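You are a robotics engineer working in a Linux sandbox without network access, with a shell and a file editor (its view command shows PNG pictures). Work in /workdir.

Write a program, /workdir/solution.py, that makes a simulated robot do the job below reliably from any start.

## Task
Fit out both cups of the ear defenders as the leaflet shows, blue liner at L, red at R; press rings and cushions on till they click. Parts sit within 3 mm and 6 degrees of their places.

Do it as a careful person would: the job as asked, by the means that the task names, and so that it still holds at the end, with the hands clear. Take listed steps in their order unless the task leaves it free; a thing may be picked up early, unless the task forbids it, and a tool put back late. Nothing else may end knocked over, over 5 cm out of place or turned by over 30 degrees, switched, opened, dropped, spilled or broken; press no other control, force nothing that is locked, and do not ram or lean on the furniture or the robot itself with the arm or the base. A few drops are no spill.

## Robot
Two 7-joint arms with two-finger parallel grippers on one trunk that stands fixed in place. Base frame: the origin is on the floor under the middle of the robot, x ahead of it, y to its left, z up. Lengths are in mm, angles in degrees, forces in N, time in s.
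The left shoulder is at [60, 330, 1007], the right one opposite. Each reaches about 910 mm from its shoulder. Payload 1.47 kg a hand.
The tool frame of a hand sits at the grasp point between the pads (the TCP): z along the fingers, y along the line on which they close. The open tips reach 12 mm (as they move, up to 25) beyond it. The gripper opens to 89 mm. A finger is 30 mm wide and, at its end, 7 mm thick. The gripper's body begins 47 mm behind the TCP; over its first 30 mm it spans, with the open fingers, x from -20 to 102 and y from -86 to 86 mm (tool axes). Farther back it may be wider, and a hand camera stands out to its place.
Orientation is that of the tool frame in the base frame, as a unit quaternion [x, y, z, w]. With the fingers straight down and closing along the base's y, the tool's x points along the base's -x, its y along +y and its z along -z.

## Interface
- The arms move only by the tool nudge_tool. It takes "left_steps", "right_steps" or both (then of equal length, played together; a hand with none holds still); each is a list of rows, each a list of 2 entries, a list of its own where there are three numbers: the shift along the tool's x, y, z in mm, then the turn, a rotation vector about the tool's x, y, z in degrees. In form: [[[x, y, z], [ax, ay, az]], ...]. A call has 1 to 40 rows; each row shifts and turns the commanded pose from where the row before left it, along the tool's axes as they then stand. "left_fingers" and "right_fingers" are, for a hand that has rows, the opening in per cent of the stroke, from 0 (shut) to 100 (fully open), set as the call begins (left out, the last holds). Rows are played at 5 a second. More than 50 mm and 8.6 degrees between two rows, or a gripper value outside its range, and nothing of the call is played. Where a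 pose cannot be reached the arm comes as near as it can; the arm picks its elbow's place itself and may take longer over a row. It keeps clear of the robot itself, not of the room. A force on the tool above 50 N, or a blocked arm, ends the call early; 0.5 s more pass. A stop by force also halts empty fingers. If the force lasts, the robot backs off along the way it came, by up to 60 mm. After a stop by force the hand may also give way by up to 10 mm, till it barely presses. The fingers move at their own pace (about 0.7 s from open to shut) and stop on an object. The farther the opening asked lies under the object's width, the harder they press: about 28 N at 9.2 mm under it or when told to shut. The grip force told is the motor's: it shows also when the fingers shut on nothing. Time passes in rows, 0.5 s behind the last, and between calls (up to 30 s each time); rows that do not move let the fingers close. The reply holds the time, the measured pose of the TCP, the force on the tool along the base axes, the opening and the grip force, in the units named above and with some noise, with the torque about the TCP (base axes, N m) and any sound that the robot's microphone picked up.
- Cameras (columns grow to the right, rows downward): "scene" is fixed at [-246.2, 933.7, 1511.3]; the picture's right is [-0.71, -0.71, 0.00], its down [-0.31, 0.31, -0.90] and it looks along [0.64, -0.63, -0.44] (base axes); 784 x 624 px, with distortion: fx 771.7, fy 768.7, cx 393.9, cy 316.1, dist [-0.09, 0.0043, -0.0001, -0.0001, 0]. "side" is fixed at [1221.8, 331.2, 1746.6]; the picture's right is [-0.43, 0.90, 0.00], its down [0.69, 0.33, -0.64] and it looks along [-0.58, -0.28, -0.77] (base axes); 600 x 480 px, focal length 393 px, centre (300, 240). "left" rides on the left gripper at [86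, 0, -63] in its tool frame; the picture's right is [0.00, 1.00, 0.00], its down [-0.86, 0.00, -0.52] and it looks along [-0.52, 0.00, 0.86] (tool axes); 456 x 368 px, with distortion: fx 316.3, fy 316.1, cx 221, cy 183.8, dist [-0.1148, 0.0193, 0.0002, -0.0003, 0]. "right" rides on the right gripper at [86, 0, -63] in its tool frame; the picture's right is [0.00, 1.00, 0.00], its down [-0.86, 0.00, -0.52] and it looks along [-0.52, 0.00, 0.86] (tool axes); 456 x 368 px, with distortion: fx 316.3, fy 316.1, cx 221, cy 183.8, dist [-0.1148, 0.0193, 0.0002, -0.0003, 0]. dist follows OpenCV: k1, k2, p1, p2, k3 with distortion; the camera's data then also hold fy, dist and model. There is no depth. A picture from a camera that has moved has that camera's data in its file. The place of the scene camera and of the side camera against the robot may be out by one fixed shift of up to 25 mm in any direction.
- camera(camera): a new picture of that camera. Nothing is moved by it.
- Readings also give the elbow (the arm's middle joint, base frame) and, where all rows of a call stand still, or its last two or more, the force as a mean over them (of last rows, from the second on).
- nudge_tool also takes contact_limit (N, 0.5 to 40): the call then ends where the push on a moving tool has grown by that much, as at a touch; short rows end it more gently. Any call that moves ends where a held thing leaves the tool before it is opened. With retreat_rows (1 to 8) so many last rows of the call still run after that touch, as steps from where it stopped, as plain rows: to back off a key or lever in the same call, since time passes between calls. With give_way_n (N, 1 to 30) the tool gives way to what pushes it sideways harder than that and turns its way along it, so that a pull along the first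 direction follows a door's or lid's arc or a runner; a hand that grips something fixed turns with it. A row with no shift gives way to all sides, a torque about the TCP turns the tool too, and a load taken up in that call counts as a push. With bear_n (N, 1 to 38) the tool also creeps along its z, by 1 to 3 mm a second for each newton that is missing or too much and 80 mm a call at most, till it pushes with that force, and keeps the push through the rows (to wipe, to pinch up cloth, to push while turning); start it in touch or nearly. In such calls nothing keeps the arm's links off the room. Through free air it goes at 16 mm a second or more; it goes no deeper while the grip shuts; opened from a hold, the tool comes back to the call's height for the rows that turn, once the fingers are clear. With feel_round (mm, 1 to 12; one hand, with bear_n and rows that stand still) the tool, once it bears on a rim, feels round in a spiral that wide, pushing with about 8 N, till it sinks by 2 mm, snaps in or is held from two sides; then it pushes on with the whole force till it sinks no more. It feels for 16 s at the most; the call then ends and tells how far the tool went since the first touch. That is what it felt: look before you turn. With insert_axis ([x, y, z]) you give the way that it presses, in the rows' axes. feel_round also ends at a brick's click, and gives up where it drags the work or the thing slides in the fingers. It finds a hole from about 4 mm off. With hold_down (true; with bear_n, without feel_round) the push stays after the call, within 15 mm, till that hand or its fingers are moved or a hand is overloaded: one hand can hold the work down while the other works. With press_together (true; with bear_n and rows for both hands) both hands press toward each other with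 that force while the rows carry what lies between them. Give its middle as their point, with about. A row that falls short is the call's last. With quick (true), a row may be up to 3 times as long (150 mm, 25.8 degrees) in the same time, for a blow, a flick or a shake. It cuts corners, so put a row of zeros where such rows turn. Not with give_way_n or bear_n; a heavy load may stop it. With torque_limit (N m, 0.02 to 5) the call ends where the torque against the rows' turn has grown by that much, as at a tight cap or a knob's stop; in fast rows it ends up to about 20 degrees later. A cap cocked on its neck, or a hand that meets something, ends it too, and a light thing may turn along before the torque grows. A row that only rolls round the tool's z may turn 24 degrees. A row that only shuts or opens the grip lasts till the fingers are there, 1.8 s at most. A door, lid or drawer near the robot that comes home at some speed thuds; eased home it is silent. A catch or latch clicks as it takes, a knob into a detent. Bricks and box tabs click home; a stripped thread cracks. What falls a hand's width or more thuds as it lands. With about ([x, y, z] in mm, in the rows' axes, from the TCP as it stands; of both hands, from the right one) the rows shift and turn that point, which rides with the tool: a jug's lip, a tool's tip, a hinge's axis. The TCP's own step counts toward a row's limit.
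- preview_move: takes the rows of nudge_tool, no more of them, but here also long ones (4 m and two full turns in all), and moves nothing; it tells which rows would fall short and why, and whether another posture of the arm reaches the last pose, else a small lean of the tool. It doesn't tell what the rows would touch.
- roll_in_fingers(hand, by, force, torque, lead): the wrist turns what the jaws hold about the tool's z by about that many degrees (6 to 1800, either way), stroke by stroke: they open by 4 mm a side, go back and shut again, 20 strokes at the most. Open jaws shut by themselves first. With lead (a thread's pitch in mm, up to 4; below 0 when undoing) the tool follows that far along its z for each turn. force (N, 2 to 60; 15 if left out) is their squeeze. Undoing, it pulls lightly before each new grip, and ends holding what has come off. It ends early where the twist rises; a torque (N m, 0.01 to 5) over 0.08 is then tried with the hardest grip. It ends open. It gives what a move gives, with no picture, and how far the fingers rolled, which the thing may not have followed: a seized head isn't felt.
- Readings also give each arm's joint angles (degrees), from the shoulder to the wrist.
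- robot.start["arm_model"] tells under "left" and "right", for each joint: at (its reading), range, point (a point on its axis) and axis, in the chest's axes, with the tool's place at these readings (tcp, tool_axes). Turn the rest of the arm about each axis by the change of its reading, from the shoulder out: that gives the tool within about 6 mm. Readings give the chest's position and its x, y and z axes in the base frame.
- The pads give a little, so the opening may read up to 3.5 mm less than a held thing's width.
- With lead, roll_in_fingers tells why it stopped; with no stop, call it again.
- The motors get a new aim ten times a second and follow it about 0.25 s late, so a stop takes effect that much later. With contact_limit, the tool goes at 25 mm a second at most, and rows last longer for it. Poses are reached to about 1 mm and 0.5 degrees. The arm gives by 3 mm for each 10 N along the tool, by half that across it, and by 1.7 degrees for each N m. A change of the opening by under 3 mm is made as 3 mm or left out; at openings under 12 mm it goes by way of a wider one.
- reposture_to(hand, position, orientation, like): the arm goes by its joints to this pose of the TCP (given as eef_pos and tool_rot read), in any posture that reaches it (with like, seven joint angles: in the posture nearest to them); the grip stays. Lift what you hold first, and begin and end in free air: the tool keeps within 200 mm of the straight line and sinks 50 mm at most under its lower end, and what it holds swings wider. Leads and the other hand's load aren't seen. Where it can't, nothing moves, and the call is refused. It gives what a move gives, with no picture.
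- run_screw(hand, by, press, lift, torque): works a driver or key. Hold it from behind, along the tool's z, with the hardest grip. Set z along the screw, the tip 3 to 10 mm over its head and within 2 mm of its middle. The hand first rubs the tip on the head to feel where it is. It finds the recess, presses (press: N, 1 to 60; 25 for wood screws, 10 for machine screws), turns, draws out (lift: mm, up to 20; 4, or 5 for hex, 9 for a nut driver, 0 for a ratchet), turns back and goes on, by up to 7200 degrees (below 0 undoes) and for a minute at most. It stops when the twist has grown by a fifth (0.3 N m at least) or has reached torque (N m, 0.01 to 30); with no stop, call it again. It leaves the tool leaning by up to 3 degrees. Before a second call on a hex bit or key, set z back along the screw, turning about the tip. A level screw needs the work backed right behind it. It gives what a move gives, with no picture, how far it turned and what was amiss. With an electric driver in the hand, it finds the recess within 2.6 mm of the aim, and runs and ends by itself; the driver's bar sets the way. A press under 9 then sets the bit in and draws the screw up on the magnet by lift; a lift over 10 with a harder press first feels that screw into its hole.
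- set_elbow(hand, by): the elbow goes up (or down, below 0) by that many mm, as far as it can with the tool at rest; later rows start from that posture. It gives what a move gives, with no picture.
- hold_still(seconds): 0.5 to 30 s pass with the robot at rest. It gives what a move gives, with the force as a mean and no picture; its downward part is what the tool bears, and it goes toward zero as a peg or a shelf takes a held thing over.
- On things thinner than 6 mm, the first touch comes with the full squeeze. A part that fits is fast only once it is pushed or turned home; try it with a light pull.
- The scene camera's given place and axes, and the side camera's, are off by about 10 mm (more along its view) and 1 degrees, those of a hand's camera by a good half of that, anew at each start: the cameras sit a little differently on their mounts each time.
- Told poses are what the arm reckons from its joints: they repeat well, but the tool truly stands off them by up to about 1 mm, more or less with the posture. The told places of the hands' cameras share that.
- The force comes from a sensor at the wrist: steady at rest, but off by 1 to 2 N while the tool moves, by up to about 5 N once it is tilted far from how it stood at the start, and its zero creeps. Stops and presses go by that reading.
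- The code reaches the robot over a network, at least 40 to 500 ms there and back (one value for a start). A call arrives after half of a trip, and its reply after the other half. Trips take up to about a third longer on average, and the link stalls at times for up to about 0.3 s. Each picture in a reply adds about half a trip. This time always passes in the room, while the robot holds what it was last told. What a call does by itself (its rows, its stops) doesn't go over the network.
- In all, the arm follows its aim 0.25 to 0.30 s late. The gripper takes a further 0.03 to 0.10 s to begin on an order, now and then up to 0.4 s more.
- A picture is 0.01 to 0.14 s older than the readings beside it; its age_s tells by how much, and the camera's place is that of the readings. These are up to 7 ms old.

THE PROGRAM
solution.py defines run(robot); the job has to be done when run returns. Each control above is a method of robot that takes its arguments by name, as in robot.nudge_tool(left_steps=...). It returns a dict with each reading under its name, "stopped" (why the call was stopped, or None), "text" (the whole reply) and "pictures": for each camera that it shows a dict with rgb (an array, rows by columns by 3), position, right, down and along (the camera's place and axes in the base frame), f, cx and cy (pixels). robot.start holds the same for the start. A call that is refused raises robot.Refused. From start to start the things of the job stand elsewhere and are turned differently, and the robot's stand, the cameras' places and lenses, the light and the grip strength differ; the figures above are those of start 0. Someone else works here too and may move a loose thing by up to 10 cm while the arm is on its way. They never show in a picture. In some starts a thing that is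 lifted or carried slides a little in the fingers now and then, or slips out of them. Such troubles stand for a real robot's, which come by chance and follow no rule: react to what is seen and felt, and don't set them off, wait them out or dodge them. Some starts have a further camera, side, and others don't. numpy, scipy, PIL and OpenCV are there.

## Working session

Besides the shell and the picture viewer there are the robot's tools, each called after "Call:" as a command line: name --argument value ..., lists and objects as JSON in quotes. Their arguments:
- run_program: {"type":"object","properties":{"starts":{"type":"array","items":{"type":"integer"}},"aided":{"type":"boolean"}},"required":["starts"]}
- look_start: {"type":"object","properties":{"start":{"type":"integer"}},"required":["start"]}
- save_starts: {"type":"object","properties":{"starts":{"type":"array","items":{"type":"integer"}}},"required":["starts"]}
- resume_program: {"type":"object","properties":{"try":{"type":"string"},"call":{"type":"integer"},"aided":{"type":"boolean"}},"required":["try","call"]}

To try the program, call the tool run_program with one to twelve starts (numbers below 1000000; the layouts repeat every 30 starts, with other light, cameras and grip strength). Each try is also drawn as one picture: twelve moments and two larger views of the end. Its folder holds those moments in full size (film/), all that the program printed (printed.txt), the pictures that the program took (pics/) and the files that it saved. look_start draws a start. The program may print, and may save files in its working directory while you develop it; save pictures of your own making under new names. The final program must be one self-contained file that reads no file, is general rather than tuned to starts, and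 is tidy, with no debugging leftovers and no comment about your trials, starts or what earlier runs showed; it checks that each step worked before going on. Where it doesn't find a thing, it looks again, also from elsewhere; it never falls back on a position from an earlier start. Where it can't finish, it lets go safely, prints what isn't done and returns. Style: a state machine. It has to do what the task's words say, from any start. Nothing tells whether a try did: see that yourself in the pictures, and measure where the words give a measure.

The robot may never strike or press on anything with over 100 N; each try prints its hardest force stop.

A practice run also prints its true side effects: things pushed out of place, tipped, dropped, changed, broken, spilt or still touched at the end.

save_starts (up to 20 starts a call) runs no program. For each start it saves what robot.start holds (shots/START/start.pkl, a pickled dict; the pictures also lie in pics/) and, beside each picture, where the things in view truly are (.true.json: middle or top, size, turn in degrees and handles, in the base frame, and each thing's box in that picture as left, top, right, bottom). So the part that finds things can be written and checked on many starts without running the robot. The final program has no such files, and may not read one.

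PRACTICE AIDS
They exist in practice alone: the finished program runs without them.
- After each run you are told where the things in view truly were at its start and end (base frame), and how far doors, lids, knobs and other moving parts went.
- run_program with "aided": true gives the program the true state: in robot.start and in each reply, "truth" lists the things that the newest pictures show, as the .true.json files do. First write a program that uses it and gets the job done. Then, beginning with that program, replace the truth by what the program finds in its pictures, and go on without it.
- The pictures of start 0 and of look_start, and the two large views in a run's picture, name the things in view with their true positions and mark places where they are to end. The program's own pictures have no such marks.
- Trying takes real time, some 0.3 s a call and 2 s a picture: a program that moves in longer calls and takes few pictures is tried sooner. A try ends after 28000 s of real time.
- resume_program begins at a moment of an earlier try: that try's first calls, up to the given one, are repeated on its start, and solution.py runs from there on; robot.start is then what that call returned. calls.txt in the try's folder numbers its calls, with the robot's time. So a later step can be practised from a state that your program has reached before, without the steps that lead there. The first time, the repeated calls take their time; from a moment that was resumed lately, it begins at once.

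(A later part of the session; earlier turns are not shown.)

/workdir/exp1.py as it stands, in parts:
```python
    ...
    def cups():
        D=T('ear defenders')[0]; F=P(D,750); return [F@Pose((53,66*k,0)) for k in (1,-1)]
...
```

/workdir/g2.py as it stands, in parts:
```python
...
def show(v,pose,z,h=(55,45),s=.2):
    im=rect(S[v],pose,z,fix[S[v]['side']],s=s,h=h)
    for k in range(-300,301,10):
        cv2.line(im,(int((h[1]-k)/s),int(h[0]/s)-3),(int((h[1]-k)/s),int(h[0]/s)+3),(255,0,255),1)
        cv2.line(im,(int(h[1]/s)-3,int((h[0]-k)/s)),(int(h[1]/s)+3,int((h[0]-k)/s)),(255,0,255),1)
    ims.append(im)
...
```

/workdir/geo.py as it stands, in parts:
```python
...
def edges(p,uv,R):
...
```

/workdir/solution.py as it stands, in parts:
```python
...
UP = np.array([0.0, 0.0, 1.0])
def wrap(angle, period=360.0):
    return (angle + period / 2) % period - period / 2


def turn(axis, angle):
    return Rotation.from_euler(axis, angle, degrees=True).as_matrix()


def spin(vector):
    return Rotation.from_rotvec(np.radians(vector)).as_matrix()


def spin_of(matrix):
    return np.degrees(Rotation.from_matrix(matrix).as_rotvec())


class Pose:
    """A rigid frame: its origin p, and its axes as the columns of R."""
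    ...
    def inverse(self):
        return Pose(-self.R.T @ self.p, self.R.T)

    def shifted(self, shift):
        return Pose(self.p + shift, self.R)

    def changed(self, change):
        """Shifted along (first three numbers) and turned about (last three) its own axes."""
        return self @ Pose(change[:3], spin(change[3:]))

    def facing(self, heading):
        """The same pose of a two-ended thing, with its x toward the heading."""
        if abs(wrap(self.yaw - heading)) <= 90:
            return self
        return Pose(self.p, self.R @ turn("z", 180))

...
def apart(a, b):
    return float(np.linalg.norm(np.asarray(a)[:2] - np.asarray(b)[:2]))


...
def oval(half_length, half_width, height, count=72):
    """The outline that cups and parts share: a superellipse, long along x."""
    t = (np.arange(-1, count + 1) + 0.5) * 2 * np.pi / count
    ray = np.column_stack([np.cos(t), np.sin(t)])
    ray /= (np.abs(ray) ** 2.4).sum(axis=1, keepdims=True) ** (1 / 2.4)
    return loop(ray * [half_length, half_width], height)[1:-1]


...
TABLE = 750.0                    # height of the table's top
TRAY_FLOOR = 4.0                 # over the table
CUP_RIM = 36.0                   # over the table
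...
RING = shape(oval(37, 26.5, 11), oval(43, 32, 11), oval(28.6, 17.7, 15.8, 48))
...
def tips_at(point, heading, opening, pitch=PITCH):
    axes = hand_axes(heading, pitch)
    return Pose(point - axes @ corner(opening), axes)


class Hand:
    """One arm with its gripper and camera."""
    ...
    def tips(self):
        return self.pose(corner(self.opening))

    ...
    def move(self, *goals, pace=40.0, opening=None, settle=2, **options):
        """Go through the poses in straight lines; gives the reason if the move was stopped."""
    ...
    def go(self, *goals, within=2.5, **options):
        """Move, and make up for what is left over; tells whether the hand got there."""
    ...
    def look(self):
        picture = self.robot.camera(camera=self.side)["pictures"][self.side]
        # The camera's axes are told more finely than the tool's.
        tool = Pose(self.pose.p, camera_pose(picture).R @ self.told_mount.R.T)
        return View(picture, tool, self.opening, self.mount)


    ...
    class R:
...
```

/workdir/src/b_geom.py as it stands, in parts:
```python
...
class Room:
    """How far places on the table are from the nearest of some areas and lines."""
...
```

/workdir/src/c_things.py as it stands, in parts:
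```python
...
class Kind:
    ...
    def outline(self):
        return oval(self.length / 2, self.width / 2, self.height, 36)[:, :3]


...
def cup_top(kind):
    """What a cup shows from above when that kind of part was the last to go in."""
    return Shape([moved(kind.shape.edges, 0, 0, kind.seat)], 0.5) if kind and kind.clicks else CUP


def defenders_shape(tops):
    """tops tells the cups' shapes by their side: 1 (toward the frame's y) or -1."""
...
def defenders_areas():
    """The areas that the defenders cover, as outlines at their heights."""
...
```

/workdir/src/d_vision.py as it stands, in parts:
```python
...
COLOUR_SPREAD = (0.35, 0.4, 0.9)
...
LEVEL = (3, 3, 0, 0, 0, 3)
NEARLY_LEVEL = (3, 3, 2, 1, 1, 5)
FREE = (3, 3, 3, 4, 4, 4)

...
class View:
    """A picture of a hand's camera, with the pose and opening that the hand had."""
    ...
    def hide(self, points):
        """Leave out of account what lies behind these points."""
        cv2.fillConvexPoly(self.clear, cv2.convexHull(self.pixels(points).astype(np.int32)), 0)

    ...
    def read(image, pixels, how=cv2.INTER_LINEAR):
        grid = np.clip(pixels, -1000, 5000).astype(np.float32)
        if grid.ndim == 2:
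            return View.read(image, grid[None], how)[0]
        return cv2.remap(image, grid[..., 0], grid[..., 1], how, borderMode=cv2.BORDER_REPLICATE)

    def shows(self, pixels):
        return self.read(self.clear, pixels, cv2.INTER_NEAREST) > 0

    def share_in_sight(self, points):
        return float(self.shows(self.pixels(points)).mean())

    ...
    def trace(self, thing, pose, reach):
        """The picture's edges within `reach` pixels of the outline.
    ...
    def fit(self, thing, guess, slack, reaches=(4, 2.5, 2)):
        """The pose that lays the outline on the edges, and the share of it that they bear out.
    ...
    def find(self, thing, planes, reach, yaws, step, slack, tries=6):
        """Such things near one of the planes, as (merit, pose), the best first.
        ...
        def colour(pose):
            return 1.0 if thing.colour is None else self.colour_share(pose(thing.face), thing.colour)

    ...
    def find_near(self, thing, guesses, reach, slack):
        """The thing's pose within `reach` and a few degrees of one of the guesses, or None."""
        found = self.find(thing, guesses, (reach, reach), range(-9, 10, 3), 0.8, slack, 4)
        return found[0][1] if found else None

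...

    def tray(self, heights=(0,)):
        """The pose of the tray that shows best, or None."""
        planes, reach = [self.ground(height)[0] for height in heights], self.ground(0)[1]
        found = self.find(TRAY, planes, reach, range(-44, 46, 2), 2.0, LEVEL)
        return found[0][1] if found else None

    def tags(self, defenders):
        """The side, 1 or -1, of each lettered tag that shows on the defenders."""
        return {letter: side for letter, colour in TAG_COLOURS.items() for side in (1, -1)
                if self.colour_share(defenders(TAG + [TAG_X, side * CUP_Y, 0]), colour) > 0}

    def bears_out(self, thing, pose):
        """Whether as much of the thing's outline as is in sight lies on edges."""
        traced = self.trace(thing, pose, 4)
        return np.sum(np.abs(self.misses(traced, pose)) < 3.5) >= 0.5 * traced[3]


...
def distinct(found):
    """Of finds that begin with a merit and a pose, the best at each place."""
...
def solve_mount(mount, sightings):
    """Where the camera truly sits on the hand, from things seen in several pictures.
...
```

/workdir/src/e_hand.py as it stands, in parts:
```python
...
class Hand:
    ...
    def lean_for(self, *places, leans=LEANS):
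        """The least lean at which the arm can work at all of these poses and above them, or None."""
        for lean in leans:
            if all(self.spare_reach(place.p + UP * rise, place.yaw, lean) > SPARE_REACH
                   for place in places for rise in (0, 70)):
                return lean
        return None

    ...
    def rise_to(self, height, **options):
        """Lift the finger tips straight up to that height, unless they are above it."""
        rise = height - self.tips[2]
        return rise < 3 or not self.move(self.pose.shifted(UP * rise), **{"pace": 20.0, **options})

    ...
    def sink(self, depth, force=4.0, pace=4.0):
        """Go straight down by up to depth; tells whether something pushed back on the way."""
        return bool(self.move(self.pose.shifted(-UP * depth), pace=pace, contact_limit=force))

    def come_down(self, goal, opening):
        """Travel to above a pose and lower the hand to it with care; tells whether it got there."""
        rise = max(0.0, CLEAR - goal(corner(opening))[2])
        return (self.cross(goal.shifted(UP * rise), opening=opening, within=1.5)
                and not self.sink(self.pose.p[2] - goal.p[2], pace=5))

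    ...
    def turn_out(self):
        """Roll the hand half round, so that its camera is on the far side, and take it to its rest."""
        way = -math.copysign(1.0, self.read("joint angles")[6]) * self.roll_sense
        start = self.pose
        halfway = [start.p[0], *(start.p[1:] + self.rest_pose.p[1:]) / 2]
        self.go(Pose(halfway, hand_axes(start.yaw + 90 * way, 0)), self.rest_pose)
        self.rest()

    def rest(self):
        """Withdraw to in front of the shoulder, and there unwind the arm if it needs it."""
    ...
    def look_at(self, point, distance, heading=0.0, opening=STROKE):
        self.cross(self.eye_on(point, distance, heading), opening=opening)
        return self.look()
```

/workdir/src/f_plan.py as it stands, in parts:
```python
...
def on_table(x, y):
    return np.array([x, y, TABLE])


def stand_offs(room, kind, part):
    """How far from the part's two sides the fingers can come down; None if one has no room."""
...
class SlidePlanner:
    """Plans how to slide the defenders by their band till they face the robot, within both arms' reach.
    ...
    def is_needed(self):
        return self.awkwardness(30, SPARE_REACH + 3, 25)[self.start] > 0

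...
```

View /workdir/view/a.png

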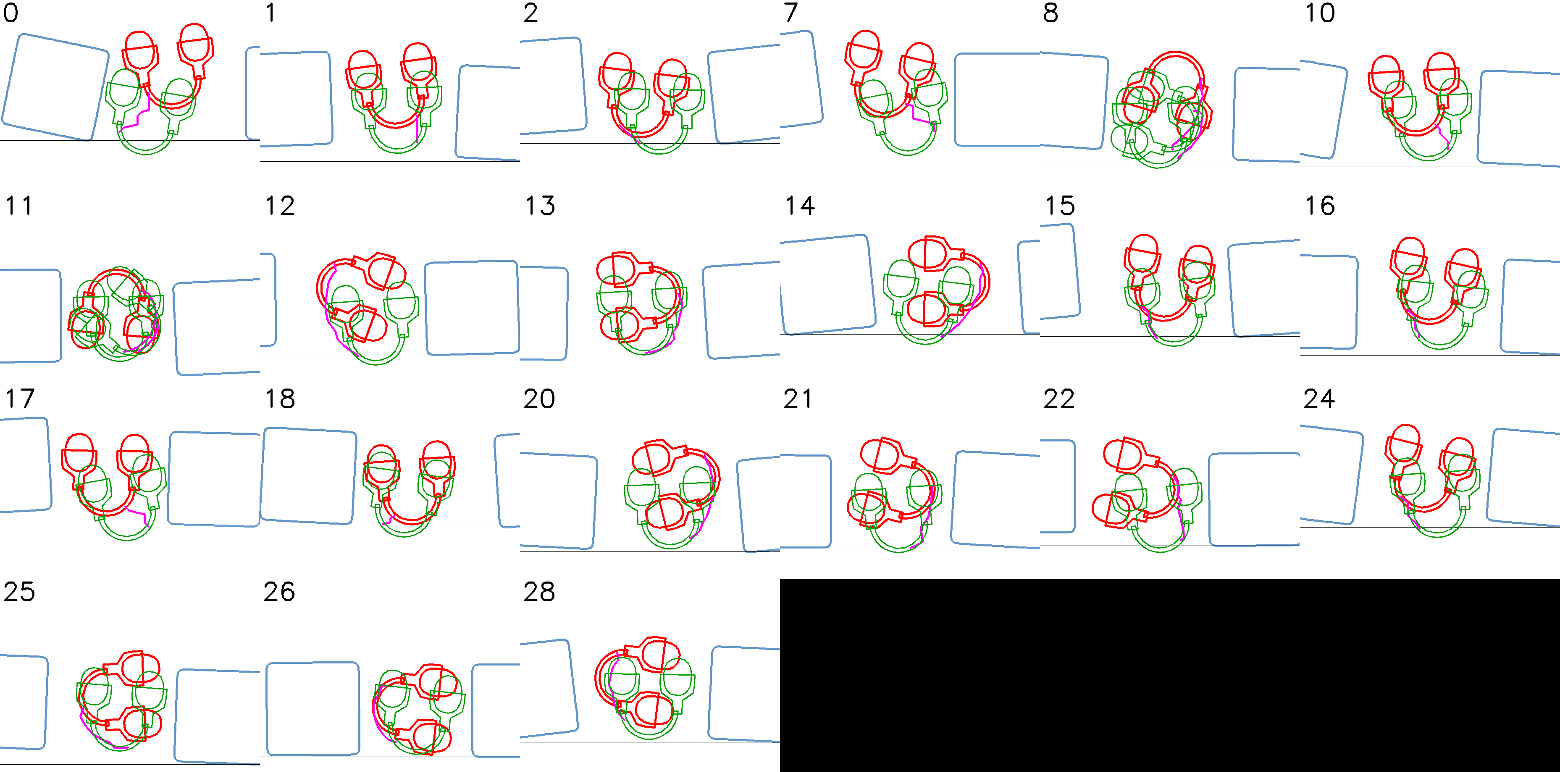

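```bash
cd /workdir && cat > src/g_job.py <<'E'
# ---------------------------------------------------------------- the job

class Stuck(Exception):
    """The job can't go on."""


class Job:
    """The state machine. A state does one thing, checks it, and gives the next state."""

    MOST_VISITS = 8              # to one state within one step
    BENCH_X = 660.0              # the middle of what the arms can work on
    FAR, NEAR = 370.0, 195.0     # the camera's distances for an overview and for a close look

    def __init__(self, robot):
        self.robot = robot
        self.hands = [Hand(robot, "left"), Hand(robot, "right")]
        self.hand = self.hands[0]    # the one at work; the other one rests
        self.trays = []
        self.loose = []              # (kind, pose) of the parts that lie about
        self.defenders = None
        self.sides = {}              # the side of the defenders that each letter is on
        self.done = 0                # how many of the steps
        self.begin_step()

    def begin_step(self):
        self.part = None             # where this step's part was last seen lying
        self.in_hand = None          # its pose in the tool's frame while it is held
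        self.on_cup = False
        self.presses, self.clicked = 0, False
        self.visits = Counter()

    def run(self):
        state = self.prepare
        try:
            while state:
                self.visits[state.__name__] += 1
                if self.visits[state.__name__] > self.MOST_VISITS:
                    raise Stuck(f"'{state.__name__}' fails again and again")
                state = state()
        except (Stuck, self.robot.Refused) as trouble:
            self.give_up(trouble)

    # ------------------------------------------------------------ what is known

    @property
    def kind(self):
        return STEPS[self.done][0]

    def cup(self, letter=None):
        """A cup's frame on the table; of this step's cup, if no letter is given."""
        return self.defenders @ Pose((CUP_X, self.sides[letter or STEPS[self.done][1]] * CUP_Y, 0))

    def last_in(self, letter=None):
        """The kind of part that last went home in a cup, or None."""
        kinds = [kind for kind, where in STEPS[:self.done] if where == (letter or STEPS[self.done][1])]
        return kinds[-1] if kinds else None

    def mouth(self, letter=None):
        """How high a cup stands now."""
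        last = self.last_in(letter)
        return max(CUP_RIM, last.seat + last.height if last else 0)

    def looks(self):
        """What the defenders should show now."""
        steps = STEPS[:self.done + self.on_cup]
        last = {self.sides.get(letter): kind for kind, letter in steps}
        return defenders_shape({side: cup_top(last.get(side)) for side in (1, -1)})

    @property
    def edge(self):
        """The table reaches at least as near to the robot as the trays on it."""
        return min(tray(TRAY.edges[:, :3])[:, 0].min() for tray in self.trays)

    def floor_at(self, point):
        in_tray = any(np.abs(tray.inverse()(point)[:2]).max() < 105 for tray in self.trays)
        return TABLE + TRAY_FLOOR * in_tray

    def room(self, above=TABLE):
        """The room between all that stands higher than `above`, except this step's part."""
        areas = [self.defenders(area) for area in defenders_areas()]
        areas += [pose(kind.outline) for kind, pose in self.loose if apart(pose.p, self.part.p) > 15]
        rims = [tray(oval(108, 108, TRAY_RIM, power=20)[:, :3]) for tray in self.trays]
        return Room(*([outline for outline in group if outline[:, 2].max() > above] for group in (areas, rims)))

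    def free_place(self):
        """The place nearest to where the part lay at which it lies flat and is easy to take."""
        room, kind, start = self.room(), self.kind, self.part.facing(0)
        body = np.vstack([kind.outline, kind.outline / 2])
        for distance, direction in itertools.product(range(0, 160, 10), (6, 5, 7, 4, 8, 3, 9, 2, 10, 1, 11, 0)):
            shift = turn("z", 30 * direction) @ [distance, 0, 0]
            place = Pose.level(*(start.p + shift)[:2], self.floor_at(start.p + shift), start.yaw)
            if (room(place(body)).min() > 4 and min(stand_offs(room, kind, place) or [0]) >= 6
                    and self.edge + 45 < place.p[0] < self.edge + 230 and self.hand.lean_for(place)):
                return place
        raise Stuck(f"there is no free place for the {kind.name}")

    # ------------------------------------------------------------ looking

    def use(self, hand):
        if hand is not self.hand:
            self.hand.rest()
            self.hand = hand
        if hand.wound_up:
            hand.rest()

    def use_nearer_hand(self, point):
        self.use(min(self.hands, key=lambda hand: apart(hand.shoulder, point)))

    def take_stock(self, view):
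        """Bring the list of loose parts up to date with a picture."""
        def is_loose(pose):
            fitted = [self.cup(letter).p for _, letter in STEPS[:self.done]]
            return self.edge - 20 < pose.p[0] < self.edge + 280 and all(apart(pose.p, p) > 25 for p in fitted)

        seen = [(kind, pose) for kind, pose in view.parts() if is_loose(pose)]
        self.loose = seen + [(kind, pose) for kind, pose in self.loose
                             if view.share_in_sight(pose(kind.outline)) < 0.9
                             and all(apart(pose.p, other.p) > 35 for _, other in seen)]

    def overview(self, point):
        """Look down from high up, and note the tray and the parts that show."""
        view = self.hand.look_at(point, self.FAR)
        tray = view.tray()
        if tray and view.share_in_sight(tray(TRAY.edges[:, :3])) > 0.7:
            self.trays = [tray] + [other for other in self.trays if apart(other.p, tray.p) > 200]
        if self.trays:
            self.take_stock(view)
        return view

    def follow_defenders(self, view):
        """Find the defenders where they should be; tells whether they are."""
        pose = view.find_near(self.looks(), [self.defenders], 12, LEVEL)
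        if pose:
            self.defenders = pose
        return bool(pose)

    def see_held(self, view):
        """Measure how the part sits in the fingers; gives its pose, or None if it is gone."""
        guess = view.tool @ self.in_hand
        guesses = [guess.changed(np.array([0, 0, sag, 0, dip, 0])) for sag, dip in ((0, 0), (-4, 0), (0, 9), (0, -9))]
        pose = view.find_near(self.kind.shape, guesses, 10, IN_FINGERS)
        self.in_hand = view.tool.inverse() @ pose if pose else None
        return pose

    def see_askew(self, view, point):
        """This step's part near the point, however it leans; None if it isn't there."""
        ground = on_table(*point[:2])
        planes = [Pose(ground + UP * height) for height in (2, 12, 22, 33, 44, 58)]
        for tilt, direction, under in itertools.product((12, 24, 36), range(0, 360, 45), (2, 24)):
            axis = turn("z", direction) @ [tilt, 0, 0]
            planes.append(Pose(ground + UP * (under + 35 * math.sin(math.radians(tilt))), spin(axis)))
        found = view.find(self.kind.shape, planes, (35, 35), range(-90, 90, 8), 1.3, FREE, 12)
        return found[0][1] if found else None

    # ------------------------------------------------------------ states: getting ready

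    def prepare(self):
        for hand in self.hands:
            hand.turn_out()
        return self.survey

    def survey(self):
        """Each hand finds the tray on its side, and from the parts in it how its camera sits."""
        for hand in self.hands:
            if hand.mount is hand.told_mount:
                self.use(hand)
                if not self.calibrate():
                    return self.survey
        return self.find_defenders

    def calibrate(self):
        hand = self.hand
        x, y = ((0, 270), (30, 180), (-40, 350), (50, 350))[(self.visits["survey"] - 1) % 4]
        views = [hand.look_at(on_table(self.BENCH_X + x, y * hand.outward), self.FAR)]
        heights = (-8, 2, 12)
        tray = views[0].tray(heights)
        parts = [(kind, pose) for kind, pose in views[0].parts(heights) if tray and apart(pose.p, tray.p) < 115]
        if len(parts) < 2:
            return False
        for aside, heading in ((55, 0), (0, 38), (0, -38), (-55, 0)):
            views.append(hand.look_at(on_table(tray.p[0] - 10, tray.p[1] + aside), 230, heading))
        sightings = []
        for view, (number, (kind, pose)) in itertools.product(views, enumerate(parts)):
            guesses = [Pose.level(*pose.p[:2], TABLE + height, pose.yaw) for height in (-8, -2, 4, 10, 16)]
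            seen = view.find_near(kind.shape, guesses, 20, (3, 3, 4, 0, 0, 5))
            if seen:
                lying = Pose((*seen.p[:2], TABLE + TRAY_FLOOR), seen.R)
                sightings.append((view, number, lying, view.trace(kind.shape, seen, 2)))
        if len({view for view, *_ in sightings}) < len(views):
            return False
        mount, agreement = solve_mount(hand.told_mount, sightings)
        if agreement < 0.7:
            return False
        hand.mount = mount
        self.overview(on_table(tray.p[0] - 25, tray.p[1]))
        return True

    def find_defenders(self):
        """Look for the defenders, first where they were last, and read their tags."""
        spots = [on_table(self.BENCH_X + x, y) for x, y in ((20, 0), (-30, 70), (70, -70), (70, 70), (-30, -70))]
        for spot in ([self.defenders.p - [25, 0, 0]] if self.defenders else []) + spots:
            view = self.overview(spot)
            plane, reach = view.ground(0)
            for _, pose in view.find(self.looks(), [plane], reach, range(0, 360, 3), 2.0, LEVEL, 8):
                sides = view.tags(pose)
                if sorted(sides.values()) == [-1, 1]:
                    self.defenders, self.sides = pose, sides
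                    return self.arrange
        raise Stuck("the ear defenders are nowhere to be seen")

    def arrange(self):
        """Slide the defenders by their band till they face the robot and both arms reach both cups."""
        areas = [tray(TRAY.edges[:, :3]) for tray in self.trays] + [pose(kind.outline) for kind, pose in self.loose
                                                                     if apart(pose.p, self.defenders.p) > 115]
        planner = SlidePlanner(self.hands, self.defenders, Room(areas), self.edge)
        plan = planner.plan() if planner.is_needed() else None
        if plan is None:
            return self.check if self.on_cup else self.choose_part
        hand, grip, lean, way = plan
        self.use(hand)
        planned = self.defenders
        view = hand.look_at(planned((-15, 0, 0)), 260, np.clip(wrap((planned @ grip).yaw), -30, 30))
        if not self.follow_defenders(view):
            return self.find_defenders
        grip = self.defenders @ grip
        if hand.come_down(tips_at(grip.p, grip.yaw, lean, 10), opening=34):
            hand.grip(0)
            if 5 < hand.opening < 16:
                hold = self.defenders.inverse() @ hand.pose
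                hand.move(*(pose @ hold for pose in way), pace=20, contact_limit=12)
                self.defenders = Pose.level(*(hand.pose @ hold.inverse()).p[:2], TABLE, (hand.pose @ hold.inverse()).yaw)
            hand.grip(30)
        hand.rise_to(CLEAR, pace=15)
        return self.find_defenders

    # ------------------------------------------------------------ states: fetching a part

    def choose_part(self):
        if self.done == len(STEPS):
            return self.finish
        poses = [pose for kind, pose in self.loose if kind is self.kind]
        if not poses:
            return self.search_part
        self.part = min(poses, key=lambda pose: apart(pose.p, self.cup().p))
        self.use_nearer_hand(self.part.p)
        return self.approach

    def search_part(self):
        """Look over the bench for a part that isn't where it should be."""
        spots = [tray.p - [25, 0, 0] for tray in self.trays] + [on_table(self.edge + 110, y) for y in (0, 140, -140, 400, -400)]
        last = self.part.p if self.part else self.hand.tips
        for spot in [on_table(*last[:2])] + sorted(spots, key=lambda spot: apart(spot, last)):
            self.use_nearer_hand(spot)
            view = self.overview(spot)
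            if any(kind is self.kind for kind, _ in self.loose):
                return self.choose_part
            for point in view.patches(self.kind.shape):
                self.part = self.see_askew(view, point)
                if self.part and all(apart(self.part.p, self.cup(letter).p) > 25 for _, letter in STEPS[:self.done]):
                    return self.approach
        raise Stuck(f"the {self.kind.name} is nowhere to be seen")

    def approach(self):
        """Look at the part from close by, and see whether it can be taken as it lies."""
        kind, expected = self.kind, self.part
        view = self.hand.look_at(expected.p, self.NEAR)
        self.take_stock(view)
        flat = [pose for other, pose in self.loose if other is kind and apart(pose.p, expected.p) < 50]
        self.part = flat[0] if flat else self.see_askew(view, expected.p)
        if self.part is None:
            self.part = expected
            return self.search_part
        if apart(self.part.p, expected.p) > 15:
            return self.approach
        if flat:
            lying = Pose.level(*self.part.p[:2], self.floor_at(self.part.p), self.part.yaw)
            self.part = view.fit(kind.shape, lying, LEVEL)[0]
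        return self.pick

    def pick(self):
        """Take the part by its two long sides."""
        hand, kind, part = self.hand, self.kind, self.part.facing(0)
        lean = hand.lean_for(part, self.cup().shifted(UP * CUP_RIM))
        offs = stand_offs(self.room(above=part.p[2] + kind.hold - 1), kind, part)
        if lean is None or offs is None or part.tilt > 10:
            return self.shove
        opening, shut = kind.width + sum(offs), kind.width - kind.squeeze

        def grip_pose():
            return tips_at(part((-3, (offs[0] - offs[1]) / 2, kind.hold)), part.yaw, lean,
                           kind.width if kind is RING else shut)

        if not hand.come_down(grip_pose().shifted(UP * (kind.height + 6)), opening):
            return self.approach
        part = hand.look().find_near(kind.shape, [part], 5, LEVEL if part.tilt < 1 else NEARLY_LEVEL)
        if part is None:
            return self.approach
        hand.go(grip_pose().shifted(UP * (kind.height + 4)), within=0.6)
        if hand.sink(hand.pose.p[2] - grip_pose().p[2], force=3, pace=3):
            return self.shove if self.visits["pick"] % 2 == 0 else self.approach
        hand.grip(shut)
        self.part, self.in_hand = part, hand.pose.inverse() @ part
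        self.in_hand.p[1] = 0
        self.loose = [(other, pose) for other, pose in self.loose if apart(pose.p, part.p) > 15]
        self.on_cup = False
        return self.carry

    def shove(self):
        """Draw the part with the shut fingers, set on it or in its hole, to where it is easy to take."""
        hand, kind, part, place = self.hand, self.kind, self.part, self.free_place()
        level = Pose.level(*part.p, 0)
        lean = hand.lean_for(level)
        if lean is None:
            raise Stuck(f"the {kind.name} is out of reach")
        if hand.come_down(tips_at(part((0, 0, kind.height)) + [-5, 0, 8], 0, lean, 0), opening=0):
            hand.sink(hand.tips[2] - self.floor_at(part.p) - 3, force=3, pace=2)
            shift = (place.p - part.p) * [1, 1, 0]
            shift *= 1 + (10 if kind.clicks else 3) / max(np.linalg.norm(shift), 1)
            hand.move(hand.pose.shifted(shift), pace=4, contact_limit=10)
            self.part = place
        self.on_cup = False
        return self.approach

    def put_down(self):
        """Lay the held part down in a free place, and look for the defenders anew."""
        hand, place = self.hand, self.free_place()
        goal = place.shifted(UP) @ self.in_hand.inverse()
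        hand.go(Pose((*goal.p[:2], hand.pose.p[2]), goal.R), pace=25)
        hand.sink(hand.pose.p[2] - goal.p[2], force=3)
        hand.grip(self.kind.width + 10)
        self.in_hand, self.part = None, place
        self.loose.append((self.kind, place))
        return self.find_defenders

    # ------------------------------------------------------------ states: fitting it

    def carry(self):
        """Bring the part to just before its cup, where both are in one picture."""
        hand, cup = self.hand, self.cup()
        height = max(self.mouth(letter) for letter in self.sides) + 14
        goal = cup @ Pose((-78, 0, height)) @ self.in_hand.inverse()
        arrived = hand.rise_to(TABLE + height + self.kind.hold, pace=12) and hand.go(goal, pace=25)
        view = hand.look()
        held = self.see_held(view)
        if held is None:
            return self.part_lost
        if not arrived:
            if not hand.reply["stopped"]:
                hand.rest()
            return self.carry
        if held.tilt > 15 or hand.lean_for(cup.shifted(UP * CUP_RIM), leans=[180 - hand.pose.tilt]) is None:
            return self.put_down
        view.hide(held(self.kind.outline * [1.06, 1.06, 1]))
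        seen = view.find_near(cup_top(self.last_in()), [cup], 14, LEVEL)
        if seen is None:
            return self.put_down
        self.defenders = seen @ cup.inverse() @ self.defenders
        return self.set_in

    def set_in(self):
        """Line the part up over the cup, lower it into the mouth and let it go."""
        hand, kind, cup = self.hand, self.kind, self.cup()
        over = cup.shifted(UP * (self.mouth() + 4))
        for _ in range(3):
            goal = over @ self.in_hand.inverse()
            arrived = hand.go(Pose((*goal.p[:2], max(goal.p[2], hand.pose.p[2])), goal.R), goal, pace=15, within=0.4)
            view = hand.look()
            held = self.see_held(view)
            if held is None:
                return self.part_lost
            view.hide(held(kind.outline * [1.06, 1.06, 1]))
            if held.tilt > 15 or not view.bears_out(self.looks(), self.defenders):
                return self.carry
            if apart(held.p, over.p) < 0.7 and abs(wrap(held.yaw - over.yaw)) < 1.2 and held.tilt < 4:
                break
        else:
            if not arrived:
                return self.carry
        hand.sink(min(held.p[2] - kind.seat - 1, hand.tips[2] - CUP_RIM - 0.8) - TABLE, force=3, pace=2)
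        hand.grip(kind.width + 10)
        hand.rise_to(hand.tips[2] + 20, pace=7)
        self.in_hand, self.on_cup, self.presses = None, True, 0
        return self.check

    def part_lost(self):
        self.part = Pose(on_table(*self.hand.tips[:2]))
        return self.search_part

    def check(self):
        """See how the part sits on its cup."""
        hand, kind = self.hand, self.kind
        view = hand.look_at(self.cup()((-12, 0, kind.seat)), self.NEAR, self.cup().yaw)
        if not self.follow_defenders(view):
            return self.find_defenders
        cup = self.cup()
        part = view.find_near(kind.shape, [cup.shifted(UP * (kind.seat + 1))], 4, NEARLY_LEVEL)
        part = part or self.see_askew(view, cup.p)
        if part is None:
            self.on_cup = False
            return self.part_lost
        self.part = part = part.facing(cup.yaw)
        off = cup.inverse() @ part
        aside, turned = apart(off.p, (0, 0)), abs(off.yaw)
        if aside < 2.5 and turned < 4 and off.p[2] < kind.seat + 2.5 and off.tilt < 4 and self.clicked == kind.clicks:
            print(f"The {kind.name} is home at {STEPS[self.done][1]}.")
            self.done += 1
            self.begin_step()
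            return self.choose_part
        if self.presses < 3 and (aside < 6 and turned < 10 or off.p[2] < self.mouth() - 6):
            return self.press
        return self.pick

    def press(self):
        """Press the part home: foam lightly where it stands highest, a ring or cushion till it clicks."""
        hand, kind, cup, part = self.hand, self.kind, self.cup(), self.part
        uphill = -(cup.R.T @ part.R[:, 2])[:2] * 200
        if kind.clicks:
            spot, opening, force = (np.clip(uphill[0], -12, 12) * (self.presses > 0), 0), 46, 23 + 6 * self.presses
        else:
            spot, opening, force = np.clip(uphill, (-24, -14), (8, 14)), 0, 4
        point = cup((*spot, part(kind.outline)[:, 2].max() - TABLE + 5))
        lean = hand.lean_for(Pose(point, cup.R), leans=(12, *LEANS)) or LEANS[-1]
        self.presses += 1
        if hand.come_down(tips_at(point, cup.yaw, lean, opening), opening):
            hand.go(tips_at(point, cup.yaw, lean, opening), within=0.6)
            hand.sink(hand.tips[2] - TABLE - kind.seat, force=3, pace=2)
            hand.sink(18, force=force, pace=1)
            self.clicked |= kind.clicks and "snap" in str(hand.reply.get("heard"))
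        return self.check

    # ------------------------------------------------------------ states: ending

    def finish(self):
        for hand in self.hands:
            hand.rest()
        print("Both cups are fitted out.")

    def give_up(self, trouble):
        """Lay down what is held, take the hands away, and tell what is left."""
        print(f"Stopped: {trouble}.")
        print("Not done:", ", ".join(f"{kind.name} at {letter}" for kind, letter in STEPS[self.done:]))


def run(robot):
    Job(robot).run()
E
python3 - <<'E'
s=open('/workdir/src/d_vision.py').read()
s=s.replace("FREE = (3, 3, 3, 4, 4, 4)","IN_FINGERS = (3, 2, 2, 1, 3, 2)\nFREE = (3, 3, 3, 4, 4, 4)")
s=s.replace('''    def tray(self''','''    def patches(self, thing, count=3):
        """The places on the table where the picture has most of the thing's colour."""
        plane, reach = self.ground(20)
        pixels, xs, ys = self.plan(plane, reach, 3.0)
        alike = np.linalg.norm((self.read(self.tints, pixels) - thing.colour) / COLOUR_SPREAD, axis=2) < 0.6
        share = ndimage.uniform_filter((alike & self.shows(pixels)).astype(float), 21)
        peaks = np.argwhere((share == ndimage.maximum_filter(share, 15)) & (share > 0.25))
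        found = distinct([(share[i, j], plane @ Pose((xs[i], ys[j], 0))) for i, j in peaks])
        return [pose.p for _, pose in found[:count]]

    def tray(self''')
open('/workdir/src/d_vision.py','w').write(s)
E
cat > dbg.py <<'E'

# ---- development logging (not part of the final program)
import pickle as _pk, time as _tm, traceback as _tb
_LOG=[]; _VIEWS=[]; _J=[]
np.set_printoptions(precision=1,suppress=True,linewidth=200)
def _ps(p): return 'None' if p is None else f"{p.p} y{p.yaw:.1f} t{p.tilt:.1f}"
_play=Hand.play; _look=Hand.look
def _p(self,rows,opening=None,**o):
    r=_play(self,rows,opening,**o); q=self.reply
    extra={k:v for k,v in q.items() if not k.startswith(('left','right','chest','stop')) and k not in('clock','text','pictures','truth')}
    _LOG.append(f"  {q['clock']:.0f} {self.side[0]} n{len(rows)} {'' if opening is None else 'o%.0f'%opening} {'cl%g'%o['contact_limit'] if o else ''} {self.tips} y{self.pose.yaw:.0f} l{180-self.pose.tilt:.0f} op{self.read('opening')} g{self.read('grasp_force')} F{np.round(self.read('contact_force')).astype(int)} j{np.round(self.read('joint angles')).astype(int)[2:]} {'STOP '+str(r)[8:75] if r else ''} {extra or ''}")
    return r
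def _l(self):
    v=_look(self); v.index=len(_VIEWS)
    _VIEWS.append(dict(told=(self.told_mount.p,self.told_mount.R),picture=v.picture,tool=(v.tool.p,v.tool.R),opening=v.opening,mount=(self.mount.p,self.mount.R),side=self.side,t=self.reply['clock'],line=len(_LOG),state=_J[-1] if _J else None,job=_snap()))
    _LOG.append(f"  picture {v.index}")
    return v
_JOB=[]
def _snap():
    j=_JOB[0]; f=lambda p: None if p is None else (p.p,p.R)
    return dict(done=j.done,on_cup=j.on_cup,defenders=f(j.defenders),part=f(j.part),in_hand=f(j.in_hand),sides=j.sides,trays=[f(t) for t in j.trays])
Hand.play=_p; Hand.look=_l
def _wrap(cls,name,after):
    f=getattr(cls,name)
    def g(self,*a,**k):
        r=f(self,*a,**k); t=after(self,r,*a)
        if t: _LOG.append('## '+t)
        return r
    g.__name__=name; setattr(cls,name,g)
def _state(name):
    f=getattr(Job,name)
    def g(self):
        _JOB[:]=[self]; _J.append(name); _LOG.append(f'== {self.done} {name}'); return f(self)
    g.__name__=name; setattr(Job,name,g)
for _n in 'prepare survey find_defenders arrange choose_part search_part approach pick shove put_down carry set_in part_lost check press finish'.split():
    if hasattr(Job,_n): _state(_n)
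_find=View.find
def _f(self,thing,*a,**k):
    r=_find(self,thing,*a,**k); self.merit=r[0][0] if r else -1; return r
View.find=_f
_wrap(View,'find_near',lambda s,r,th,g,*a:None if _J[-1]=='survey' else f"near m{s.merit:.2f} "+('None' if r is None else f"{_ps(r)} d {(g[0].inverse()@r).p} {spin_of((g[0].inverse()@r).R)}"))
_wrap(View,'bears_out',lambda s,r,*a:None if r else 'NOT borne out')
_wrap(Job,'see_askew',lambda s,r,v,*a:f'askew m{v.merit:.2f} {_ps(r)}')
_wrap(Job,'take_stock',lambda s,r,*a:'stock '+' '.join(f"{k.name[:3]}{p.p[:2].round().astype(int)}" for k,p in s.loose)+' trays '+' '.join(f"{t.p[:2].round().astype(int)}" for t in s.trays))
_wrap(Job,'find_defenders',lambda s,r:f'defenders {_ps(s.defenders)} {s.sides}')
_wrap(Job,'free_place',lambda s,r:f'free place {_ps(r)}')
_wrap(Job,'calibrate',lambda s,r:f'mount {r} {(s.hand.told_mount.inverse()@s.hand.mount).p} {10*spin_of((s.hand.told_mount.inverse()@s.hand.mount).R)}')
_wrap(SlidePlanner,'plan',lambda s,r:'plan '+('None' if r is None else f'{r[0].side} lean {r[2]} to {_ps(r[3][-1])}'))
_wrap(Hand,'cross',lambda s,r,*a:None if r else 'CROSS FAILED')
_wrap(Hand,'go',lambda s,r,*a:None if r else f'GO FAILED {(s.pose.inverse()@a[-1]).p} {spin_of((s.pose.inverse()@a[-1]).R)}')
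_print=print
def print(*a):
    t=' '.join(str(x) for x in a); _LOG.append('>> '+t)
    if 'is home' not in t: _print(t)
_run=run
def run(robot):
    t=_tm.process_time(); rp=robot.reposture_to
    def _rp(**k):
        r=rp(**k); _LOG.append(f"  REPOSTURE {k['hand']} {r['clock']:.0f} j{np.round(r[k['hand']+'_joint angles']).astype(int)} {r['stopped']}"); return r
    class RB:
        def __getattr__(s,n): return _rp if n=='reposture_to' else getattr(robot,n)
    try: _run(RB())
    except Exception: _LOG.append(_tb.format_exc()); raise
    finally:
        _LOG.append(f'cpu {_tm.process_time()-t:.0f}')
        open('log.txt','w').write('\n'.join(_LOG)+'\n'); _pk.dump(_VIEWS,open('views.pkl','wb'))
E
cat > mk.sh <<'E'
#!/bin/bash
cd /workdir; cat src/[a-z]_*.py dbg.py > solution.py; python3 -c "import solution"; python3 -m pyflakes solution.py 2>/dev/null | head
E
cat > lg.sh <<'E'
#!/bin/bash
# compact log: lg.sh run from to width
sed -n "${2:-1},${3:-\$}p" runs/$1*/log.txt | sed -E "s/in row ([0-9]+) \((left|right) hand\)/\1/; s/: the force on the tool changed.{0,22}/ touch/; s/\[ +/[/g; s/ +\]/]/g; s/ +/ /g" | cut -c1-${4:-150}
E
chmod +x mk.sh; ./mk.sh
```

```text
(no output)
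```

Call:
run_program --starts '[34]'

```text
start 34: the program ran to its end; ended at 216 s after 91 calls; force stops 0; side effects: none; picture: runs/007_start34/film.png
truly, at the start (base frame, mm): ear defenders middle [665.0, -20.0, 768.0], turned -87.0 degrees; damper pad middle [708.0, 300.0, 762.0], turned -88.0 degrees; cup liner middle [601.0, 209.0, 759.0], turned -95.0 degrees; damper pad middle [705.0, 206.0, 762.0], turned -95.0 degrees; cup liner middle [604.0, 303.0, 759.0], turned -89.0 degrees; clamp ring middle [687.0, -224.0, 762.0], turned -86.0 degrees; ear cushion middle [581.0, -225.0, 763.0], turned -91.0 degrees; clamp ring middle [688.0, -320.0, 762.0], turned -91.0 degrees; ear cushion middle [582.0, -321.0, 763.0], turned -87.0 degrees; cushion tray middle [635.0, -273.0, 755.0], turned -89.0 degrees
truly, at the end (base frame, mm): ear defenders middle [665.0, -20.0, 768.0], turned -87.0 degrees; damper pad middle [641.0, -9.0, 772.0], turned -65.0 degrees; cup liner middle [601.0, 209.0, 759.0], turned -95.0 degrees; damper pad middle [635.0, 17.0, 773.0], turned -62.0 degrees; cup liner middle [604.0, 303.0, 759.0], turned -89.0 degrees; clamp ring middle [687.0, -224.0, 762.0], turned -86.0 degrees; ear cushion middle [581.0, -225.0, 763.0], turned -91.0 degrees; clamp ring middle [688.0, -320.0, 762.0], turned -91.0 degrees; ear cushion middle [582.0, -321.0, 763.0], turned -87.0 degrees; cushion tray middle [635.0, -273.0, 755.0], turned -89.0 degrees; foam tray middle [655.0, 255.0, 755.0], turned -92.0 degrees; knobbed jar middle [905.0, -148.0, 800.0], turned -160.0 degrees; jar lid middle [905.0, -148.0, 859.0], turned -160.0 degrees; case lid middle [853.0, 242.0, 769.0], turned to -0.0 degrees (shut 0.0,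 open 170.0); spare case middle [853.0, 242.0, 759.0], turned -96.0 degrees; earplug middle [986.0, -111.0, 758.0], turned -81.0 degrees
truly, parts that move: case lid turns from 0 (shut) to 170 (open) degrees: -0 at the start, -0 to -0 on the way, -0 at the end; case lid turns from 0 (shut) to 170 (open) degrees: -0 at the start, -0 to -0 on the way, -0 at the end; case lid turns from 0 (shut) to 170 (open) degrees: -0 at the start, -0 to -0 on the way, -0 at the end; case lid turns from 0 (shut) to 170 (open) degrees: -0 at the start, -0 to -0 on the way, -0 at the end; case lid turns from 0 (shut) to 170 (open) degrees: -0 at the start, -0 to -0 on the way, -0 at the end; case lid turns from 0 (shut) to 170 (open) degrees: -0 at the start, -0 to -0 on the way, -0 at the end
Stopped: 'approach' fails again and again.
Not done: damper pad at L, damper pad at R, blue liner at L, red liner at R, clamp ring at L, clamp ring at R, cushion at L, cushion at R
```

```bash
cd /workdir; cat lg.sh; wc -l src/*.py; wc -l runs/007_start34/log.txt; grep -E '^(==|##)' runs/007_start34/log.txt | cut -c1-220 | head -100
```

```text
#!/bin/bash
# compact log: lg.sh run from to width
sed -n "${2:-1},${3:-\$}p" runs/$1*/log.txt | sed -E "s/in row ([0-9]+) \((left|right) hand\)/\1/; s/: the force on the tool changed.{0,22}/ touch/; s/\[ +/[/g; s/ +\]/]/g; s/ +/ /g" | cut -c1-${4:-150}
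   17 src/a_head.py
  117 src/b_geom.py
   97 src/c_things.py
  292 src/d_vision.py
  185 src/e_hand.py
  108 src/f_plan.py
  445 src/g_job.py
 1261 total
155 runs/007_start34/log.txt
== 0 prepare
== 0 survey
## stock dam[708 299] blu[602 209] red[604 302] dam[705 205] trays [655 253]
## mount True [ -2.5   0.8 -11.2] [-1.9 -2.  -5. ]
## stock cla[ 688 -225] cla[ 688 -321] cus[ 582 -226] cus[ 582 -322] dam[708 299] blu[602 209] red[604 302] dam[705 205] trays [ 635 -276] [655 253]
## mount True [-7.4  1.1  5.2] [-2.4  1.6  3.9]
== 0 find_defenders
## stock blu[606 207] cla[ 688 -225] dam[707 206] cla[ 688 -321] cus[ 582 -226] cus[ 582 -322] dam[708 299] red[604 302] trays [ 635 -276] [655 253]
## defenders [680.1 -20.6 750. ] y2.5 t0.0 {'L': 1, 'R': -1}
== 0 arrange
== 0 choose_part
== 0 approach
## stock dam[709 300] dam[706 206] blu[601 209] cla[ 688 -225] cla[ 688 -321] cus[ 582 -226] cus[ 582 -322] red[604 302] trays [ 635 -276] [655 253]
== 0 pick
## near m0.89 [705.4 206.3 754. ] y-4.9 t0.0 d [-0.7  0.2  0. ] [ 0.   0.  -0.3]
== 0 carry
## near m-1.00 None
== 0 part_lost
== 0 search_part
## stock blu[603 207] red[603 301] dam[709 300] cla[ 688 -225] cla[ 688 -321] cus[ 582 -226] cus[ 582 -322] trays [ 635 -276] [655 253]
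== 0 choose_part
== 0 approach
## stock red[606 303] dam[709 300] blu[603 207] cla[ 688 -225] cla[ 688 -321] cus[ 582 -226] cus[ 582 -322] trays [ 635 -276] [655 253]
== 0 pick
## near m0.72 [708.1 299.9 754. ] y1.8 t0.0 d [-0.8 -0.2  0. ] [ 0.   0.  -0.4]
== 0 carry
## near m-1.00 None
== 0 part_lost
== 0 search_part
## stock blu[604 205] red[604 301] cus[627  43] cla[ 688 -225] cla[ 688 -321] cus[ 582 -226] cus[ 582 -322] trays [ 635 -276] [655 253]
## askew m1.00 [638.4  43.3 794.2] y3.2 t0.9
== 0 approach
## stock blu[602 209] red[604 301] cla[ 688 -225] cla[ 688 -321] cus[ 582 -226] cus[ 582 -322] trays [ 635 -276] [655 253]
## askew m1.00 [636.1  44.5 795.1] y3.5 t23.7
== 0 pick
== 0 shove
## free place [636.1 -15.5 750. ] y3.5 t0.0
== 0 approach
## stock blu[602 209] red[604 301] cla[ 688 -225] cla[ 688 -321] cus[ 582 -226] cus[ 582 -322] trays [ 635 -276] [655 253]
## askew m0.29 [639.4  -4.3 764.1] y16.7 t27.9
== 0 pick
== 0 shove
## free place [629.4 -21.6 750. ] y16.7 t0.0
== 0 approach
## stock blu[602 209] red[604 301] cla[ 688 -225] cla[ 688 -321] cus[ 582 -226] cus[ 582 -322] trays [ 635 -276] [655 253]
## askew m0.28 [640.7  -4.9 762.7] y14.4 t26.1
== 0 approach
## stock blu[602 209] red[604 301] cla[ 688 -225] cla[ 688 -321] cus[ 582 -226] cus[ 582 -322] trays [ 635 -276] [655 253]
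## askew m0.44 [642.4  -3.7 769.3] y17.9 t32.6
== 0 pick
== 0 shove
## free place [632.4 -21.1 750. ] y17.9 t0.0
== 0 approach
## stock blu[602 209] red[604 301] cla[ 688 -225] cla[ 688 -321] cus[ 582 -226] cus[ 582 -322] trays [ 635 -276] [655 253]
## askew m0.40 [640.9  -4.7 763.4] y12.3 t25.8
== 0 approach
## stock blu[602 209] red[604 301] cla[ 688 -225] cla[ 688 -321] cus[ 582 -226] cus[ 582 -322] trays [ 635 -276] [655 253]
## askew m0.44 [642.5  -3.5 768.4] y16.9 t32.0
== 0 pick
== 0 shove
## free place [632.5 -20.8 750. ] y16.9 t0.0
```

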